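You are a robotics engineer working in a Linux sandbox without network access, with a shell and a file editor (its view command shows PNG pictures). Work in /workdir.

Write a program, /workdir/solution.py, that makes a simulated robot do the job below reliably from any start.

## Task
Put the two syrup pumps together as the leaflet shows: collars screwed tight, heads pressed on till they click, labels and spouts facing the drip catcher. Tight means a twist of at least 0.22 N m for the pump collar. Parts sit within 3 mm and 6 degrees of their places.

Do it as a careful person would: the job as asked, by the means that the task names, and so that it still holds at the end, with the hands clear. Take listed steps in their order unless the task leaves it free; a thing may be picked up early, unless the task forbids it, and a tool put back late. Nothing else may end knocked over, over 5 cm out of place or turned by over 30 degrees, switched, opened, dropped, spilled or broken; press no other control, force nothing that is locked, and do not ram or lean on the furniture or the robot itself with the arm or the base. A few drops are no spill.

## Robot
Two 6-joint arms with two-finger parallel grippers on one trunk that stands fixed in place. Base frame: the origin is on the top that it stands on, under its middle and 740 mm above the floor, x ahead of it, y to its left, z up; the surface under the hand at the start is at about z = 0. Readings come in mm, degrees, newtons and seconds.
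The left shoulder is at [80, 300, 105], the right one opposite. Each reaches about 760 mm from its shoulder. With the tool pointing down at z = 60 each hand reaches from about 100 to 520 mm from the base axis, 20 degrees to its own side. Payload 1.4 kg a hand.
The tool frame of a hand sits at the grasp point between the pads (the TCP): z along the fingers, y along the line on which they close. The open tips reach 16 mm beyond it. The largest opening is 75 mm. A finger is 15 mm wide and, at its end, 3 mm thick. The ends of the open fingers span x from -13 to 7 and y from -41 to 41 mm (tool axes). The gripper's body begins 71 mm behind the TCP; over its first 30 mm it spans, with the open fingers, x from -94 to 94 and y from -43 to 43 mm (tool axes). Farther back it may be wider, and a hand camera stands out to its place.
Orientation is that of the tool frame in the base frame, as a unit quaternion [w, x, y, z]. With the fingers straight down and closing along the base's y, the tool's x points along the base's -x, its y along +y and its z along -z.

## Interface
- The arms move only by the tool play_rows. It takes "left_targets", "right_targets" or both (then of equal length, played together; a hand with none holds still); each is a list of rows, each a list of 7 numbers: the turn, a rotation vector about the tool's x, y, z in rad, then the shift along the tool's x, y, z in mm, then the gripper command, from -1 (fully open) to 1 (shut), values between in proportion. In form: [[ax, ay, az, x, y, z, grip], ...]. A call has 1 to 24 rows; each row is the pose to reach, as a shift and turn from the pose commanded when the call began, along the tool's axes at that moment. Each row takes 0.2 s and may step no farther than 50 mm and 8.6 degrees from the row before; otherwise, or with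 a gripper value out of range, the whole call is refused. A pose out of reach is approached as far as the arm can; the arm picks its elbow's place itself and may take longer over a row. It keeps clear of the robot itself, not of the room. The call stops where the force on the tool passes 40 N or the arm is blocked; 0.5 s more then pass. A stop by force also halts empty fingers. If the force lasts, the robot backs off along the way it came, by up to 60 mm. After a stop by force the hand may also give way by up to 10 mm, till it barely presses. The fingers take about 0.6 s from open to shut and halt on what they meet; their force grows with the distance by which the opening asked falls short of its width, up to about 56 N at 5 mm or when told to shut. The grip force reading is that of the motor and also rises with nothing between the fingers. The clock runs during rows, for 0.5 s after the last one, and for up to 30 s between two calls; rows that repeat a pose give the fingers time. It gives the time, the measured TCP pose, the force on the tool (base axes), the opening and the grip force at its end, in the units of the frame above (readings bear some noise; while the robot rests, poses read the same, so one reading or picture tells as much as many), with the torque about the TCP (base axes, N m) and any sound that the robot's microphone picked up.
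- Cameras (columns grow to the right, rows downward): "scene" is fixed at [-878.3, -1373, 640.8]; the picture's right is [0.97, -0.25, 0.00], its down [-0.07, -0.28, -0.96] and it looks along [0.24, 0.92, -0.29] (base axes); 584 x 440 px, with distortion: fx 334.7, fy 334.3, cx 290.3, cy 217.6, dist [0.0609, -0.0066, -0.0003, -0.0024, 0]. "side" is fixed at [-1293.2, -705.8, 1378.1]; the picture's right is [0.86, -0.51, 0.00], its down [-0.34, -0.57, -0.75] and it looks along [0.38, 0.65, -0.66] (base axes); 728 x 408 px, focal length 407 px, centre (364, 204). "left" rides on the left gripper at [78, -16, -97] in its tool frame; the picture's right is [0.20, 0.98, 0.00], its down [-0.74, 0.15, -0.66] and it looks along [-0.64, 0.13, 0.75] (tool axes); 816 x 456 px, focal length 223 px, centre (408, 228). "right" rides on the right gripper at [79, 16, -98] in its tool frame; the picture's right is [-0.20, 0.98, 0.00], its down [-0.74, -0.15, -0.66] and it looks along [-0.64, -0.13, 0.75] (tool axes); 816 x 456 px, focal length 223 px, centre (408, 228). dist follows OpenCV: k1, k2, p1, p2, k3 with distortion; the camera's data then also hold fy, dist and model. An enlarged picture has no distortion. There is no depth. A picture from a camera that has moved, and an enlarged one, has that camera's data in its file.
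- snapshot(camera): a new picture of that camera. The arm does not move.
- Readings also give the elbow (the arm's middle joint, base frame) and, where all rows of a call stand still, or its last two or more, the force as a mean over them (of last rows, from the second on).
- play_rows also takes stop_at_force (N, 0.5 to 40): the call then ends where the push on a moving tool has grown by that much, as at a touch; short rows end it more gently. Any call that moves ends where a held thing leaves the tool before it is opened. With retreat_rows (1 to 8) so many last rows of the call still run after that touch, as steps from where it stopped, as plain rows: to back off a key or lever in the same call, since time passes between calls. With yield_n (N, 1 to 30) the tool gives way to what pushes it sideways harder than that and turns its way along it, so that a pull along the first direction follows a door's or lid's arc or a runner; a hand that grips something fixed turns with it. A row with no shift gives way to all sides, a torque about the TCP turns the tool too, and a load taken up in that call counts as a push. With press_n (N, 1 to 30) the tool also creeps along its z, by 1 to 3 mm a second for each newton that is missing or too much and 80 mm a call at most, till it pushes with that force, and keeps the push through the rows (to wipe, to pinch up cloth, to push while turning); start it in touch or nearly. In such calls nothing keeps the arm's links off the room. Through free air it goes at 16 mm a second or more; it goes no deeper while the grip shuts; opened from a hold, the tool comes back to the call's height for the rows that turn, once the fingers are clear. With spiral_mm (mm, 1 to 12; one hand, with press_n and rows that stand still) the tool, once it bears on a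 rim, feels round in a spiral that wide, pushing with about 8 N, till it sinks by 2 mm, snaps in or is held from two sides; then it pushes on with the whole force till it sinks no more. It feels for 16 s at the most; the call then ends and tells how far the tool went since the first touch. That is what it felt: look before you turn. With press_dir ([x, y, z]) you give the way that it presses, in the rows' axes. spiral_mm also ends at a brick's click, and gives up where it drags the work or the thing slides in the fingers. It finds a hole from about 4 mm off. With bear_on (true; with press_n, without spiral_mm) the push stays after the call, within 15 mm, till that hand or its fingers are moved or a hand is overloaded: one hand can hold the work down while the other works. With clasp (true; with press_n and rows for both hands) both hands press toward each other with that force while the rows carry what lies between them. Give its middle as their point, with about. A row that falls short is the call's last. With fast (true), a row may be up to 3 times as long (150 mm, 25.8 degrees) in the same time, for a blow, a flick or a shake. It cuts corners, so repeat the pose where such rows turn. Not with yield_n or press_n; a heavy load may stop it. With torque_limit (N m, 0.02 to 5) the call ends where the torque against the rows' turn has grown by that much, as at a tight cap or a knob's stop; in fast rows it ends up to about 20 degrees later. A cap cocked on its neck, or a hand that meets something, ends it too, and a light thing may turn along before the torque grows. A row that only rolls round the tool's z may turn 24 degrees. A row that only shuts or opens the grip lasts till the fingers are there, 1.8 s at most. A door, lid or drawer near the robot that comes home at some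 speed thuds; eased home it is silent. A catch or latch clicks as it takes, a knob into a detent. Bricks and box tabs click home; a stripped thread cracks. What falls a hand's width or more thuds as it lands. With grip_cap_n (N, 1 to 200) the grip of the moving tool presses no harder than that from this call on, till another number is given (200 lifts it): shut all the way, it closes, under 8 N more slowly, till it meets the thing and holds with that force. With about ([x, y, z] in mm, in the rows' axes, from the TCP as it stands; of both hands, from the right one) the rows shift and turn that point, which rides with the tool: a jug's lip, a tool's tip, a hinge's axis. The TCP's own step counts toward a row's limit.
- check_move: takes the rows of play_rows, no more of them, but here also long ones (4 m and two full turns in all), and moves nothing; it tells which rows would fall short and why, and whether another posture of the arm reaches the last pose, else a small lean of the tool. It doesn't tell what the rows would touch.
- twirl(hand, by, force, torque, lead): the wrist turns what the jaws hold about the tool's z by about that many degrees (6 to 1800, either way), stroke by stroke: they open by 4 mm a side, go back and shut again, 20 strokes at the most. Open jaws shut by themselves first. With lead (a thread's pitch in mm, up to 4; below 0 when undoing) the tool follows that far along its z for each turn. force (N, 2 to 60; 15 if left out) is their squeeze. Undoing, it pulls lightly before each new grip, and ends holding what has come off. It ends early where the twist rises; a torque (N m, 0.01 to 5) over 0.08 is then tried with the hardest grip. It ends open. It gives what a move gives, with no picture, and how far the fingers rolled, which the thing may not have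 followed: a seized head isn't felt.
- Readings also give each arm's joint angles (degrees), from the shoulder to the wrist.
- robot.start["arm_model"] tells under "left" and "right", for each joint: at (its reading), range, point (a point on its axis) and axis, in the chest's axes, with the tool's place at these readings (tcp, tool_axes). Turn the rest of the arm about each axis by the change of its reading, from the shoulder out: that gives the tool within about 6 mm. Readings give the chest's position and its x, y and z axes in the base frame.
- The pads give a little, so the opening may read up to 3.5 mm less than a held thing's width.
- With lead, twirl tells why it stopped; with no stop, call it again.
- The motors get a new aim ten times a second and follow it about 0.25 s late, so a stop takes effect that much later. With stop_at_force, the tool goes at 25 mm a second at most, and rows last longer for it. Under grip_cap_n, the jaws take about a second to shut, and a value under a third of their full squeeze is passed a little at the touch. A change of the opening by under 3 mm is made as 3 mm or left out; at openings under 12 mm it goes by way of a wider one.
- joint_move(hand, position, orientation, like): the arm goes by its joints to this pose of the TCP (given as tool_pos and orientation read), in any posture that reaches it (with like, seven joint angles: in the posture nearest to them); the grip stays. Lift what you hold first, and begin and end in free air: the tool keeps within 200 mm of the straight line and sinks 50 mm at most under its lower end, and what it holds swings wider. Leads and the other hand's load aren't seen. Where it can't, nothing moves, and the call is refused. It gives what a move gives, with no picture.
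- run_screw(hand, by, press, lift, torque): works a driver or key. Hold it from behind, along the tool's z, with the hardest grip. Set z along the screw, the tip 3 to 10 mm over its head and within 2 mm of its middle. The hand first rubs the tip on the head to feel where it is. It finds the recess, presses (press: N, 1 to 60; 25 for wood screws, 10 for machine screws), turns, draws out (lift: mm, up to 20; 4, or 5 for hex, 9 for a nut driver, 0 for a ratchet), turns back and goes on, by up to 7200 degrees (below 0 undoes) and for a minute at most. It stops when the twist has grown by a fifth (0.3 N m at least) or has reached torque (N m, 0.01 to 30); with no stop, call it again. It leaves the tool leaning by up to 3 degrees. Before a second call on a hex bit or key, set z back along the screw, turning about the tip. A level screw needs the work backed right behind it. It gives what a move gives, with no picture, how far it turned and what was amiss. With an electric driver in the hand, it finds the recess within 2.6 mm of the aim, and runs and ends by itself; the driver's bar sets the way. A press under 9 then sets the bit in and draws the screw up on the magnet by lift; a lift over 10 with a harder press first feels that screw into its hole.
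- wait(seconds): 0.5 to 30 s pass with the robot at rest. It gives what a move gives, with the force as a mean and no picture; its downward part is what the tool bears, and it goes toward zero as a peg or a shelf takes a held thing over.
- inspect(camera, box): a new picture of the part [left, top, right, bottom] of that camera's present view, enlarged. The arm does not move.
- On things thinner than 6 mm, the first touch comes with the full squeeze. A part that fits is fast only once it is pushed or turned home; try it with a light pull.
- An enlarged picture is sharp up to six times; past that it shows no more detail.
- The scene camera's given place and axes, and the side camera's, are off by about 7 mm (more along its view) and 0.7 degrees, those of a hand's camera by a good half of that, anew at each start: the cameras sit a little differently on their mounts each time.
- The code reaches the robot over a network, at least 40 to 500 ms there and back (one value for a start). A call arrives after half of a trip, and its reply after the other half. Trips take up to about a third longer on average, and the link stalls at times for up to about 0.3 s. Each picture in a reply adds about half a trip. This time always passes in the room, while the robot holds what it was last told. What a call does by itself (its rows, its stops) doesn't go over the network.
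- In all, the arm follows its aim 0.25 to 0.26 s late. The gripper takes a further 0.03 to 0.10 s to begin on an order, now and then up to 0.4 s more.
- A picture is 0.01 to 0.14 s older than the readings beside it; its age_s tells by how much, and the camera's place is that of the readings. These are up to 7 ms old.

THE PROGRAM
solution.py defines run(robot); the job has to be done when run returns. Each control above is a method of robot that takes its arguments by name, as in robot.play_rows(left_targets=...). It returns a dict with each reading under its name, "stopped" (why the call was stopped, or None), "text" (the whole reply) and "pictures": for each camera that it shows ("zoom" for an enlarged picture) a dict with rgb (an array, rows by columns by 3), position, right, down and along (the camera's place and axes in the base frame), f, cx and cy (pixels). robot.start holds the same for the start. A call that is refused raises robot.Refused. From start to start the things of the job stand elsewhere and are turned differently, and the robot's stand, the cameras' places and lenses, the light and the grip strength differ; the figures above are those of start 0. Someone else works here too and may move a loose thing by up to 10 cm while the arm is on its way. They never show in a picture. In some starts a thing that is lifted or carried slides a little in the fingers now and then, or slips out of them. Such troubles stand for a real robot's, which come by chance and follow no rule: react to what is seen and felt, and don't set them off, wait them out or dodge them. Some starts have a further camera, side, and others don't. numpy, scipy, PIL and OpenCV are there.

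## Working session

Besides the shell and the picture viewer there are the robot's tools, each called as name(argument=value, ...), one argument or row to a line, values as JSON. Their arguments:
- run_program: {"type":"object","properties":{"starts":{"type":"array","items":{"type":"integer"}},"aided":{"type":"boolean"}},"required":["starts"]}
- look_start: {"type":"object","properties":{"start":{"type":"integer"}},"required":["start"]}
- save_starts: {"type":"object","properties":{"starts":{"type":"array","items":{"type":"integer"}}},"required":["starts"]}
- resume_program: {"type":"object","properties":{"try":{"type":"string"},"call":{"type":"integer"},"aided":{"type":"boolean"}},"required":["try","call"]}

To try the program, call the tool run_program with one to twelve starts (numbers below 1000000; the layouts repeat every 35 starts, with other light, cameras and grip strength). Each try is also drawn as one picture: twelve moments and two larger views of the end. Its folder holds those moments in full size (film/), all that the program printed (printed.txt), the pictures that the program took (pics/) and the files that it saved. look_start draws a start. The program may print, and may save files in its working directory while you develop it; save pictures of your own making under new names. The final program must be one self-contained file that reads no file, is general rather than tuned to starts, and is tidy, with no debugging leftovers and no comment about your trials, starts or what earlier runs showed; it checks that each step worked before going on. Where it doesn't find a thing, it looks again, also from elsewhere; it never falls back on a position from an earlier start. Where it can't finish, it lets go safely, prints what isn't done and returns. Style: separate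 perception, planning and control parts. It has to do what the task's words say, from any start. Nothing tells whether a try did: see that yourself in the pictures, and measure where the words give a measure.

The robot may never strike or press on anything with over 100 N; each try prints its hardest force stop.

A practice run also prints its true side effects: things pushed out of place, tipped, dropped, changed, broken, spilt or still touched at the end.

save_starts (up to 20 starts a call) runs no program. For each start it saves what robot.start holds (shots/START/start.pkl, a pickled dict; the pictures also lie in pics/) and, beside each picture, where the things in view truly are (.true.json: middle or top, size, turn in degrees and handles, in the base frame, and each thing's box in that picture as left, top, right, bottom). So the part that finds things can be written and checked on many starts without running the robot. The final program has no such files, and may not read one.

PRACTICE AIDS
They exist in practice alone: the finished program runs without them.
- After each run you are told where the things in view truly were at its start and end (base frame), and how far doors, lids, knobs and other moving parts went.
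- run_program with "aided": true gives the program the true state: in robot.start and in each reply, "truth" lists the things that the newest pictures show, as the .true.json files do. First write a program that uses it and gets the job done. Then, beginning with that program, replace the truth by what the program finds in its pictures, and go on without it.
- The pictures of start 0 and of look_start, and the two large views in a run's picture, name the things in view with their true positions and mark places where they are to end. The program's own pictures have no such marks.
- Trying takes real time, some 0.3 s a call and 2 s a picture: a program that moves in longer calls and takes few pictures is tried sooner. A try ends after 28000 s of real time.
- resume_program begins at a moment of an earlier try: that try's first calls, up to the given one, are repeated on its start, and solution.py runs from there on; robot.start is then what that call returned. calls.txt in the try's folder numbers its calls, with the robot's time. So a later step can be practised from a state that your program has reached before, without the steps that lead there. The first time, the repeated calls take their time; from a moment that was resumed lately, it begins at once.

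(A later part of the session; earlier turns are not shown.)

```bash
cd /workdir && ls && ls runs | tail -20 && wc -l src/*.py && cat src/o_job.py
```

```text
arm1.py
ba0.py
ba1.py
bias.py
body1.py
body2.py
body3.py
body4.py
body5.py
build.sh
calls.py
coil0.py
coil1.py
contacts.py
dbg1.py
dbg2.py
dbg3.py
design.py
dev.py
devlog.py
dims.py
edge.py
edit.py
ev.sh
exp1.py
exp10.py
exp11.py
exp12.py
exp13.py
exp14.py
exp15.py
exp16.py
exp17.py
exp18.py
exp19.py
exp2.py
exp3.py
exp4.py
exp5.py
exp6.py
exp7.py
exp8.py
exp9.py
fit1.py
ho.py
ho2.py
kin0.py
lab.py
mkreplay.py
mock.py
mont.py
nt.sh
old
pics
pl.py
refit.py
res.sh
riv.py
runs
sb.sh
shapefit.py
shots
show.py
solution.py
src
stale.py
start0
stats.py
summ.py
t.py
t1.py
t2.py
t3.py
tfind.py
tplan.py
tr.py
tw.py
unused.py
036_start89
037_start147
037_start148
037_start149
037_start151
037_start152
037_start153
037_start154
037_start155
038_start148
038_start151
038_start152
038_start153
038_start156
038_start157
038_start158
039_start151
039_start153
039_start156
039_start157
   203 src/a_geometry.py
   294 src/b_shapes.py
   236 src/c_calibration.py
   164 src/d_fitting.py
   199 src/e_finding.py
   279 src/f_scene.py
   182 src/g_paths.py
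   407 src/h_grasps.py
   207 src/k_arm.py
   214 src/l_rig.py
   207 src/m_skills.py
   139 src/n_fitting.py
   294 src/o_job.py
  3025 total
# ======================================================================================
# The job
# ======================================================================================

ATTEMPTS = 9
FITTINGS = {
    "jar": Fitting(entry=40, release=0, rest=0, slack=5),
    "barrel": Fitting(entry=134, release=35, rest=16.3, slack=12, over=("jar",), guide=60),
    "spring": Fitting(entry=149, release=137, rest=81.3, slack=5, over=("jar", "barrel"), spare=10),
    "plunger": Fitting(entry=149, release=114.2, rest=114.2, slack=12, over=("jar", "barrel")),
    "collar": Fitting(entry=189, release=129, rest=129, slack=5, over=("jar", "barrel", "plunger"), guide=27),
    "head": Fitting(entry=189, release=185, rest=185, slack=3, over=("jar", "collar", "plunger"), clicks=True),
}
CATCHER_OFFSET = 19.0


@dataclass
class Pump:
    """One pump: its jar's kind, that jar's socket on the stand, and the parts fitted so far with their heights."""
    jar: str
    socket: np.ndarray
    parts: dict = field(default_factory=dict)
    heights: dict = field(default_factory=dict)
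    clicked: bool = False

    def kind(self, role):
        return self.jar if role == "jar" else role

    def add(self, role, thing, seat, height):
        thing.pose, thing.fitted = seat @ shift(z=height), True
        self.parts[role], self.heights[role] = thing, height

    def remove(self, role):
        self.parts.pop(role).fitted = False


class Job:
    """The steps of the leaflet. Each one can be taken up again after a setback, and ends with a check."""

    def __init__(self, robot):
        self.rig = Rig(robot)
        self.scene, self.shunned, self.attempt = self.rig.scene, [], 0
        self.pumps = [Pump(jar, shift(x, SOCKET_Y, STAND_FLOOR)) for jar, x in zip(JARS, (-SOCKET_X, SOCKET_X))]

    def steps(self):
        steps = [("look over the table", self.rig.survey), ("put the drip catcher in its tray", self.fit_catcher)]
        for role, pump in itertools.product(FITTINGS, self.pumps):
            steps.append((f"fit the {pump.kind(role)}" + f" of the {pump.jar}" * (role != "jar"), partial(self.fit, pump, role)))
            if role == "collar":
                steps.append((f"tighten the collar of the {pump.jar}", partial(self.tighten, pump)))
        steps += [(f"set the head of the {pump.jar} right", partial(self.set_head, pump)) for pump in self.pumps]
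        return steps + [("take the hands clear", self.park)]

    def run(self):
        steps = self.steps()
        while steps and self.persist(steps[0][1]):
            steps.pop(0)
        if steps:
            self.persist(self.park)
            print("Not done: " + "; ".join(name for name, _ in steps) + ".")
        else:
            print("Both pumps are assembled.")

    def persist(self, step):
        """Tries a step till it works, and sets things in order after each setback; tells whether it worked."""
        self.shunned, mislaid = [], []
        for attempt in range(ATTEMPTS):
            self.attempt = attempt
            try:
                if attempt:
                    self.free_hands()
                while mislaid:
                    self.rig.search_around(mislaid.pop())
                step()
                return True
            except Setback as setback:
                print(f"Setback: {setback}.")
                note('SETBACK %s' % setback + _tb.format_exc()[-700:])
                if isinstance(setback, Mislaid) and not setback.thing.fitted:
                    mislaid.append(setback.thing)
        return False

    def free_hands(self):
        for arm in sorted(self.rig.arms.values(), key=lambda arm: arm.held is not None):
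            if arm.held and not arm.held.fitted:
                put_aside(self.rig, self.rig.free_arm(arm.hand))
            elif arm.grip > 0:
                release(arm)
            self.rig.withdraw(arm)

    def park(self):
        self.free_hands()
        for arm in self.rig.arms.values():
            self.rig.park(arm)

    def loose(self, kind):
        """The things of a kind that aren't fitted yet; the table is searched again if none is known."""
        for searched in range(2):
            things = [thing for thing in self.scene.of(kind) if not thing.fitted]
            if things:
                return things
            if not searched:
                self.rig.search_everywhere(4)
        raise Setback(f"no {kind} can be found")

    @property
    def stand(self):
        return self.loose("stand")[0]

    def fit_catcher(self):
        """Lays the catcher on the tray's rim, where the fingers have room, and pushes it till it drops in."""
        stand, catcher = self.stand, (self.scene.of("catcher") or self.loose("catcher"))[0]
        for _ in range(5):
            local = Body(catcher.shape, inverse(stand.pose) @ catcher.pose)
            (x, y), askew = local.middle[:2] - (0, TRAY_Y), abs(wrap(yaw_of(local.pose), 180))
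            note('catcher at %.1f %.1f top %.1f yaw %.1f' % (x, y, local.bounds[1][2], yaw_of(local.pose)))
            if max(abs(x), abs(y)) < 4 and askew < 3 and local.bounds[1][2] < STAND_FLOOR + CATCHER_TOP + 3.2:
                catcher.fitted = True
                return
            if abs(x) > 65 or not -30 < y < 4 or askew > 12 or catcher.is_tumbled:
                self.lay_catcher(stand, catcher)
                continue
            if abs(x) > 2.5 and y > -5:
                on_top = upright(x, TRAY_Y + y - 5, local.middle[2] + CATCHER_TOP / 2 + 3, 90 * np.sign(x))
                shove(self.rig, catcher, stand, on_top, abs(x), press=4.0)
            else:
                in_front = shift(x, TRAY_Y + y + catcher.shape.low[1] - SHOVE_GAP, TRAY_RIM + 3)
                shove(self.rig, catcher, stand, in_front, abs(y) + SHOVE_GAP - 5)
            self.find_catcher(stand, catcher)
        raise Setback("the catcher doesn't drop into its tray")

    def find_catcher(self, stand, catcher):
        """Measures the catcher, in the tray or still on its rim, from far enough in front for both its ends to show."""
        guesses, best = (shift(0, TRAY_Y, STAND_FLOOR + 1), inverse(stand.pose) @ catcher.pose), Fit(catcher.pose, 0.0, 0)
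        for azimuth in (-90, -45, -135):
            arm = self.rig.look_at(apply(stand.pose, (0, TRAY_Y, 35)), self.scene.others(stand, catcher), distance=240.0,
                                   facing=stand.pose[:3, :3] @ turn(2, azimuth)[:, 0], elevations=(45, 80))
            if arm:
                find_stand(self.rig, arm, stand)
            for guess in guesses if arm else ():
                catcher.pose = stand.pose @ guess
                best = max(best, self.rig.measure(arm, catcher, 4.0, 2.0, 2.5), key=lambda fit: (fit.shown, fit.support))
            catcher.pose = best.pose
            if best.clear:
                return
        if not best.shown:
            raise Mislaid(catcher, "the catcher isn't in its tray")

    def lay_catcher(self, stand, catcher):
        on_rim = shift(0, TRAY_Y - CATCHER_OFFSET, TRAY_RIM)
        arm, goal = bring(self.rig, catcher, Place(plumb(stand.pose @ on_rim), final=True, spare=9), self.shunned)
        on_rim = inverse(plumb(stand.pose)) @ goal
        for gap in (20, 10):
            self.rig.measure_held(arm)
            find_stand(self.rig, arm, stand)
            goal = plumb(stand.pose) @ on_rim
            arm.settle(moved(goal, UP * gap) @ inverse(arm.load))
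        arm.lower(moved(goal, UP * -3) @ inverse(arm.load), 1.5, steered=5)
        release(arm, 9)
        catcher.pose = goal
        self.rig.withdraw(arm)

    def seat(self, pump):
        """The frame at the foot of a pump, as far as it is known."""
        socket = self.stand.pose @ pump.socket
        return upright(*(pump.parts["jar"].pose if pump.parts else socket)[:3, 3], yaw_of(socket))

    def locate(self, pump, roles, arm):
        """The frame at the foot of a pump, with its axis through the top of the last of some parts as an arm sees it."""
        if not roles:
            find_stand(self.rig, arm, self.stand)
        seat, spread, fits = self.seat(pump), 2.0, []
        for role in roles:
            part, height = pump.parts[role], pump.heights[role]
            part.pose = upright(*seat[:2, 3], seat[2, 3] + height, yaw_of(part.pose))
            fits.append(self.rig.measure(arm, part, spread, 2.0, 0.7))
            if fits[-1].shown:
                top = apply(part.pose, UP * part.shape.high[2])
                seat, spread = upright(*top - UP * (part.shape.high[2] + height), yaw_of(seat)), 0.7
        if fits and all(fit.refuted for fit in fits):
            raise Mislaid(self.stand, f"the {pump.jar} isn't where it was")
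        return seat

    def fit(self, pump, role):
        in_doubt = role in pump.parts
        if not in_doubt:
            self.place(pump, role)
        self.check(pump, role, in_doubt)

    def place(self, pump, role):
        """Fetches a part and puts it onto its seat. One that slips right over its seat may have fallen into it."""
        fitting, seat = FITTINGS[role], self.seat(pump)
        things = sorted(self.loose(pump.kind(role)), key=lambda thing: norm(thing.middle - seat[:3, 3]))
        thing = things[self.attempt // 3 % len(things)]
        arm, goal = bring(self.rig, thing, fitting.place(seat), self.shunned)
        try:
            seat = insert(self.rig, arm, goal, partial(self.locate, pump, fitting.over), fitting)
        except Mislaid as setback:
            if setback.thing is thing:
                pump.add(role, thing, seat, fitting.rest)
            raise
        pump.clicked = fitting.clicks
        release(arm, fitting.spare)
        pump.add(role, thing, seat, HEAD_HOME if pump.clicked else fitting.rest)
        self.rig.withdraw(arm)

    def check(self, pump, role, in_doubt):
        """Makes sure that a part rests on its seat; one that doesn't counts as loose again."""
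        thing, fitting, seat = pump.parts[role], FITTINGS[role], self.seat(pump)
        if role == "spring":
            return self.check_spring(pump, in_doubt)
        fit = self.rig.confirm(thing, 1.5, 3.0, 1.5)
        error = difference(thing.pose, seat @ shift(z=pump.heights[role]))
        note('rests %s %s' % (thing.kind, error))
        if not fit.shown and (in_doubt or fit.refuted):
            pump.remove(role)
            raise Mislaid(thing, f"the {thing.kind} isn't on its seat")
        if norm(error[3:5]) > 6 or error[5] > max(fitting.slack, 5) and role != "head":
            pump.remove(role)
            raise Setback(f"the {thing.kind} hasn't gone all the way in")
        if role == "jar":
            self.check_label(pump)

    def check_spring(self, pump, in_doubt):
        """Looks down the barrel's bore for the spring."""
        barrel, spring = pump.parts["barrel"], pump.parts["spring"]
        for _ in range(3):
            arm = self.rig.look_at(apply(self.seat(pump), UP * 152), [], distance=130.0, elevations=(84, 90))
            if arm:
                self.locate(pump, ("barrel",), arm)
                in_doubt = bore_is_empty(barrel, self.rig.close_up(arm, barrel.points, 10.0))
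            if not in_doubt:
                return
        pump.remove("spring")
        raise Mislaid(spring, "the spring isn't in its barrel")

    def check_label(self, pump):
        jar = pump.parts["jar"]
        jar.label_known = False
        self.rig.read_label(jar)
        if abs(wrap(yaw_of(jar.pose) - yaw_of(self.stand.pose))) > 45:
            pump.remove("jar")
            raise Setback(f"the label of the {jar.kind} doesn't face the catcher")

    def tighten(self, pump):
        collar, jar = pump.parts["collar"], pump.parts["jar"]
        screw(self.rig, collar, jar, self.shunned)
        self.rig.confirm(collar, 1.0, 3.0, 1.0)
        self.rig.confirm(jar, 1.5)
        pump.heights["collar"] = collar.pose[2, 3] - jar.pose[2, 3]
        note('tight at %.1f jar %.1f' % (pump.heights["collar"], wrap(yaw_of(jar.pose) - yaw_of(self.stand.pose))))
        if abs(wrap(yaw_of(jar.pose) - yaw_of(self.stand.pose))) > 3.5:
            self.follow_stand(pump)
        if pump.heights["collar"] > COLLAR_TIGHT + 2:
            raise Setback("the collar binds before the end of its thread")

    def follow_stand(self, pump):
        """Measures the stand anew from the front, after it has turned along with a pump's jar."""
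        stand, measured = self.stand, [(part, part.pose) for part in pump.parts.values()]
        self.scene.move(stand, plumb(pump.parts["jar"].pose) @ inverse(pump.socket))
        arm = self.rig.look_at(apply(stand.pose, (0, TRAY_Y, 40)), self.scene.of("leaflet"),
                               facing=-stand.pose[:3, 1], distance=200.0)
        if arm:
            self.rig.measure(arm, stand)
        for part, frame in measured:
            part.pose = frame

    def set_head(self, pump):
        """Sees to it that a head has clicked and that its spout points at the catcher."""
        head = pump.parts["head"]
        for _ in range(3):
            if not self.rig.confirm(head, 1.5, 3.0, 1.0).shown:
                raise Setback("the head can't be seen")
            seat = upright(*head.pose[:2, 3], self.seat(pump)[2, 3], yaw_of(self.stand.pose))
            note('head %s' % difference(head.pose, seat))
            if pump.clicked and abs(wrap(yaw_of(head.pose) - yaw_of(seat))) < 3:
                return
            move = Planner(self.scene, self.rig.models, head).nudge(upright(*head.pose[:3, 3], yaw_of(seat)), self.shunned)
            if move is None:
                raise Setback("there is no room to take hold of the head")
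            self.shunned.append(move)
            arm = take(self.rig, head, move)
            self.rig.measure_held(arm)
            arm.settle(upright(*head.pose[:3, 3], yaw_of(seat)) @ inverse(arm.load), 0.6)
            if not pump.clicked:
                arm.clicked = False
                pump.clicked = press_home(arm, seat)
            release(arm)
            self.rig.withdraw(arm)
        raise Setback("the head doesn't click and face the catcher")


def run(robot):
    Job(robot).run()
```

```bash
cd /workdir && grep -n "catcher\|stand\|SETBACK" runs/039_start157/notes.txt | grep -v "shove\|lower" | cut -c1-220 | head -120
```

```text
8:40 t80 found stand s1.26 lean 0 at [399.7 186.8  24.9]
9:40 t80 found catcher s1.12 lean 0 at [196.7 172.6   9.2]
24:40 t80 STEP 1 put the drip catcher in its tray
25:40 t80 catcher at -17.1 234.5 top 16.0 yaw -74.9
27:40 t80 move catcher left tilt 0 final True
28:43 t116 #0 measure catcher s0.83 n247 d[-0.  -0.1  0.1  1.  -0.8  1.2] at [197.7 171.8   1.2]
29:46 t119 #1 measure catcher s0.17 n247 d[-0.   0.   0.1 -0.1  1.3  0.1] at [197.6 173.1   1.3]
30:46 t119 #2 measure catcher s0.22 n247 d[ 0.1 -0.4 -1.6 -0.1  1.7  0.8] at [197.7 173.6   2. ]
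31:46 t119 #3 RIVAL catcher s0.30 n133 d[ 0.3 -0.4 -1.4 56.  17.4 -0.1] at [253.8 189.3   1.1]
32:46 t119 SETBACK the catcher isn't where it was, Place(plumb(stand.pose @ on_rim), final=True, spare=9), self.shunned)
43:<run_path>.Mislaid: the catcher isn't where it was
46:56 t139 found catcher s1.30 lean 1 at [225.2 129.5   8.5]
47:58 t143 #4 measure catcher s0.67 n269 d[-0.   0.2  0.5 -0.4  0.5  0.2] at [224.7 130.    0.5]
49:58 t143 STEP 1 put the drip catcher in its tray
50:58 t143 catcher at -59.3 205.8 top 17.1 yaw -76.0
51:58 t143 move catcher left tilt 10 final True
52:62 t153 #5 measure catcher s0.84 n171 d[ 0.  -0.5 -0.4  0.6 -0.4  0.6] at [225.4 129.6   1.1]
53:65 t156 #6 measure catcher s0.84 n170 d[ 0.1 -0.2  0.  -0.   0.1  0.2] at [225.4 129.8   1.3]
55:69 t162 #7 held catcher s0.80 n147 d[-0.1  0.2  0.  -0.3 -0.2  0. ] at [225.2 132.4  21.4]
56:72 t172 #8 held catcher s0.73 n148 d[ 0.7  0.1  0.1  0.6 -0.   0. ] at [449.4 188.7  39.6]
57:73 t172 #9 measure stand s0.74 n138 d[-0.1 -0.3 -0.1  0.2 -0.3  0.9] at [400.  186.5   0.9]
58:77 t176 #10 held catcher s0.73 n147 d[ 0.3 -0.   0.  -0.4 -0.1 -0.5] at [451.2 186.5  35.5]
59:78 t176 #11 measure stand s0.71 n129 d[ 0.  -0.  -0.1  0.3  0.2  0.2] at [400.3 186.7   1.2]
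66:92 t194 catcher at 0.0 -19.1 top 31.3 yaw -180.0
67:95 t196 #12 measure stand s0.75 n152 d[-0.1 -0.   0.2 -0.3  0.1 -0.5] at [400.1 186.8   0.6]
85:119 t230 #13 measure stand s0.71 n201 d[-0.1  0.  -0.   1.4 -0.1  0.4] at [401.4 186.7   1.1]
86:120 t230 #14 measure catcher s0.64 n164 d[ 0.7  0.7 -0.   3.9 -0.3 -0.8] at [436.9 186.    9.3]
87:120 t230 #15 RIVAL catcher s0.71 n254 d[-1.7  2.9  0.1  4.8 62.6  4.5] at [437.5 248.6  14.6]
88:121 t230 #16 measure catcher s0.61 n206 d[ -0.6   2.3   0.2 -11.5   1.6  -2.6] at [440.6 187.1  13.8]
89:121 t230 #17 RIVAL catcher s0.73 n218 d[  0.1   2.7   0.1 -14.9  27.6   0.2] at [437.2 213.2  16.6]
90:121 t230 catcher at 27.1 -4.1 top 33.3 yaw 180.0
91:124 t235 #18 measure stand s0.71 n158 d[-0.  -0.1 -0.  -0.3  0.2 -0.1] at [401.2 186.9   1. ]
110:149 t272 #19 measure stand s0.73 n254 d[ 0.1  0.2  0.   0.2 -0.6  0. ] at [401.3 186.3   1. ]
111:150 t272 #20 measure catcher s0.70 n159 d[-3.   1.8  0.   3.9  1.3  2.7] at [436.6 186.6  12.7]
112:151 t272 #21 measure catcher s0.69 n165 d[ 0.2 -0.6 -0.  -0.3  0.  -0.8] at [437.1 212.6  15.8]
113:151 t272 #22 RIVAL catcher s0.80 n205 d[ -0.2  -0.8   0.   -1.  -38.7  -1. ] at [436.5 173.8  15.5]
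114:151 t272 catcher at -11.9 -4.0 top 32.1 yaw 180.0
115:154 t277 #23 measure stand s0.74 n163 d[ 0.2 -0.2  0.  -0.3  0.6 -0. ] at [401.1 187.    1. ]
129:174 t309 #24 measure stand s0.19 n200 d[ 0.1 -0.1 -0.4  0.4 -0.2 -0. ] at [401.5 186.7   0.9]
130:174 t309 #25 measure stand s0.21 n196 d[-0.2  0.2  1.3 -0.7  1.6  0.4] at [400.3 188.5   1.4]
131:176 t311 #26 measure stand s0.25 n167 d[-0.1 -0.2 -0.5 -2.9  1.1 -0.2] at [398.3 188.    0.8]
132:176 t311 #27 measure stand s0.26 n166 d[-0.4 -0.2 -0.3 -3.2  1.1 -0.6] at [398.  187.9   0.4]
133:179 t316 #28 measure stand s0.29 n221 d[-0.  -0.2 -0.1  0.4  1.3  0.1] at [401.5 188.3   1.1]
134:179 t316 #29 measure stand s0.29 n220 d[-0.2 -0.2  0.4 -0.1  1.5  0.1] at [401.1 188.4   1. ]
135:180 t319 SETBACK the stand isn't where it wasTraceback (most recent call last):
142:  File "solution.py", line 2884, in fit_catcher
143:    self.find_catcher(stand, catcher)
145:  File "solution.py", line 2894, in find_catcher
146:    find_stand(self.rig, arm, stand)
148:  File "solution.py", line 2663, in find_stand
149:    raise Mislaid(stand, "the stand isn't where it was")
150:<run_path>.Mislaid: the stand isn't where it was
152:188 t328 doubted ['catcher']
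153:188 t328 found stand s1.24 lean 0 at [438.2 186.9  25. ]
154:188 t328 searched around [401.  186.9]: missing ['catcher']
155:188 t328 STEP 1 put the drip catcher in its tray
157:244 t442 found catcher s0.71 lean 2 at [ 457.9 -309.7   -2.4]
158:247 t461 #30 measure catcher s0.34 n216 d[-0.  -0.1  0.7 -3.   0.1 -0. ] at [ 454.6 -309.5  -10.6]
159:247 t461 #31 measure catcher s0.36 n216 d[-0.  -0.4  0.7 -2.8 -2.  -0.5] at [ 454.9 -311.6  -11.1]
160:249 t466 #32 measure catcher s0.40 n193 d[-0.   0.2  0.1 -2.6 -1.6 -0.2] at [ 455.  -311.2  -10.8]
161:249 t466 #33 measure catcher s0.41 n192 d[-0.2  0.5  0.1 -2.6 -1.4 -0.3] at [ 454.9 -311.   -10.9]
162:249 t466 phantom catcher at [ 457.9 -309.7   -2.4]
163:249 t466 found catcher s0.82 lean 39 at [ 705.7 -225.7   11.6]
164:252 t485 #34 measure catcher s0.52 n224 d[ 0.  -0.8 -0.2 -2.1 -0.   0.5] at [ 698.6 -225.6    5.7]
165:252 t485 #35 measure catcher s0.48 n226 d[ 1.6  4.6  0.4  1.6  2.8 -2.2] at [ 701.7 -222.7    3.4]
167:252 t485 catcher at -404.8 -245.7 top 35.4 yaw 0.2
168:253 t485 #36 measure catcher s0.52 n222 d[ 0.6 -0.1  0.2  0.2  0.5  0. ] at [ 698.8 -225.1    5.7]
169:253 t485 #37 measure catcher s0.44 n214 d[ 0.5 12.8 -0.   6.1 -1.5 -0.2] at [ 703.4 -227.1    6.8]
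170:253 t485 push catcher along [ 1.  -0.2  0. ] by 30
171:256 t493 #38 measure catcher s0.50 n170 d[ 0.1 -5.3  0.6 -0.9 -2.1 -3.1] at [ 698.5 -227.2    2.1]
172:256 t493 #39 measure catcher s0.50 n210 d[ -0.2 -12.7   0.3  -5.6  -2.1  -4.8] at [ 694.8 -227.2   -0.1]
173:256 t493 #40 RIVAL catcher s0.74 n146 d[ -0.   -7.5   0.6   0.3 -46.8  -5. ] at [ 700.  -272.     0.1]
183:267 t513 SETBACK the fingers don't get down beside the catcher arm, goal = bring(self.rig, catcher, Place(plumb(stand.pose @ on_rim), final=True, spare=9), self.shunned)
193:<run_path>.Setback: the fingers don't get down beside the catcher
195:270 t518 STEP 1 put the drip catcher in its tray
196:270 t518 catcher at -451.1 -247.5 top 27.4 yaw 1.0
197:271 t518 #41 measure catcher s0.45 n194 d[-0.  -0.7 -0.  -2.  -0.4 -0.7] at [ 698.1 -272.3   -0.7]
198:271 t518 #42 measure catcher s0.55 n170 d[-0.1  6.9 -0.7 -0.8  3.2  2.4] at [ 698.3 -268.8    3.1]
199:271 t518 #43 RIVAL catcher s0.63 n182 d[ 0.2  6.7  0.1 -1.4 52.5  3. ] at [ 697.7 -219.5    3.7]
200:271 t518 push catcher along [ 1.  -0.2  0. ] by 30
201:274 t522 #44 measure catcher s0.44 n170 d[ 0.4 -6.1  1.   2.1 -1.3 -1.2] at [ 700.5 -220.8    2. ]
202:274 t522 #45 measure catcher s0.54 n208 d[ -0.8 -13.5  -1.6 -12.9  -8.    0.6] at [ 686.5 -227.4    3.3]
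203:274 t522 #46 RIVAL catcher s0.75 n208 d[ -0.2  -8.   -0.3  10.3 -55.4  -5.4] at [ 709.  -274.8   -2.4]
224:296 t557 SETBACK the fingers don't get down beside the catcher arm, goal = bring(self.rig, catcher, Place(plumb(stand.pose @ on_rim), final=True, spare=9), self.shunned)
234:<run_path>.Setback: the fingers don't get down beside the catcher
236:299 t562 STEP 1 put the drip catcher in its tray
237:299 t562 catcher at -453.7 -256.5 top 24.6 yaw 0.8
238:300 t562 #47 measure catcher s0.37 n155 d[ 0.2  1.   0.3  4.1 -1.   3.8] at [ 713.  -275.9    1.5]
239:300 t562 #48 measure catcher s0.44 n170 d[-0.4  0.7 -1.3 -3.7  5.3  7. ] at [ 705.2 -269.5    4.7]
240:300 t562 #49 RIVAL catcher s0.64 n273 d[  0.6  -8.9   1.5  -2.  100.7  -5.6] at [ 708.2 -174.1   -8.5]
241:300 t562 push catcher along [-0.  1.  0.] by 70
242:303 t567 #50 measure catcher s0.61 n222 d[ 0.1  2.6 -0.   2.3  0.6  0.2] at [ 710.1 -173.5   -8.2]
243:303 t567 #51 RIVAL catcher s0.70 n216 d[ -0.3  -1.1  -0.8  -0.4 -94.9  -4.3] at [ 707.9 -269.1  -12.9]
282:347 t626 #52 measure catcher s0.26 n158 d[ 2.3  0.4 -4.3  1.9 -3.7  0.7] at [ 709.8 -202.3  -12.2]
283:347 t626 #53 measure catcher s0.59 n223 d[-2.2 -0.6 -6.2  9.9  4.5  3.6] at [ 717.9 -194.6   -9.3]
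284:347 t626 #54 RIVAL catcher s0.73 n234 d[-2.4 -0.6 -6.9  9.1 97.   4.5] at [ 717.1 -102.    -8.4]
285:349 t630 #55 measure catcher s0.23 n232 d[-1.4  1.8  1.   2.5 -0.7  0.3] at [ 719.3 -102.9   -8. ]
286:349 t630 #56 measure catcher s0.27 n218 d[ 4.1 -0.4  8.5  3.9 10.7  0.4] at [721.  -91.1  -8. ]
287:349 t630 #57 RIVAL catcher s0.34 n292 d[  1.4  16.2  -1.1 -21.7 -78.4  -1.9] at [ 693.3 -180.1   -9.2]
288:349 t630 SETBACK the catcher isn't where it was ~~~~~~~~~~~~~~~~^^^^^^^^^^^^^^^^
290:    if _cnt[0]>1: return _lay(self,stand,catcher)
292:  File "solution.py", line 2906, in lay_catcher
293:    arm, goal = bring(self.rig, catcher, Place(plumb(stand.pose @ on_rim), final=True, spare=9), self.shunned)
300:<run_path>.Mislaid: the catcher isn't where it was
303:355 t640 searched around [ 719.7 -102.1]: missing ['catcher']
304:355 t640 STEP 1 put the drip catcher in its tray
306:411 t752 found catcher s0.89 lean 35 at [ 715.1 -197.2    2.4]
307:415 t777 #58 measure catcher s0.26 n221 d[ 1.3  0.7  0.4 -4.7 -2.8 -0.3] at [ 705.6 -199.8   -4.6]
308:415 t777 #59 measure catcher s0.28 n232 d[-6.9  6.9 -1.  -3.2  0.9 -1. ] at [ 706.5 -196.9   -4.7]
309:415 t777 #60 RIVAL catcher s0.44 n201 d[ 1.6 20.   0.5  1.5 29.1 -4. ] at [ 709.9 -167.9   -6.3]
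311:415 t777 catcher at -346.9 -257.0 top 26.1 yaw 0.9
312:417 t783 #61 measure catcher s0.47 n201 d[ 0.7 -0.8  1.8 -0.3  3.3  1.4] at [ 709.6 -164.8   -5. ]
313:417 t783 #62 measure catcher s0.62 n203 d[  0.5 -11.5   1.   -4.2   1.1  -1.6] at [ 706.8 -166.9   -9.1]
314:417 t783 #63 RIVAL catcher s0.70 n187 d[ -2.6 -11.3  -0.9  -5.9  91.2   2. ] at [705.1 -76.9  -5.6]
315:417 t783 push catcher along [-0.  1.  0.] by 70
316:420 t788 #64 measure catcher s0.20 n170 d[ 0.1 -1.6 -0.7 -1.1  0.1 -2.9] at [704.2 -76.8  -8.6]
317:420 t788 #65 measure catcher s0.42 n170 d[ -1.4 -16.5  -3.    9.8   0.9   1.2] at [716.8 -76.   -5.7]
318:420 t788 #66 RIVAL catcher s0.55 n155 d[ -0.4 -17.8  -1.1  12.4  95.1   0.3] at [719.6  18.2  -6.7]
327:430 t809 SETBACK the fingers don't get down beside the catcher arm, goal = bring(self.rig, catcher, Place(plumb(stand.pose @ on_rim), final=True, spare=9), self.shunned)
337:<run_path>.Setback: the fingers don't get down beside the catcher
```

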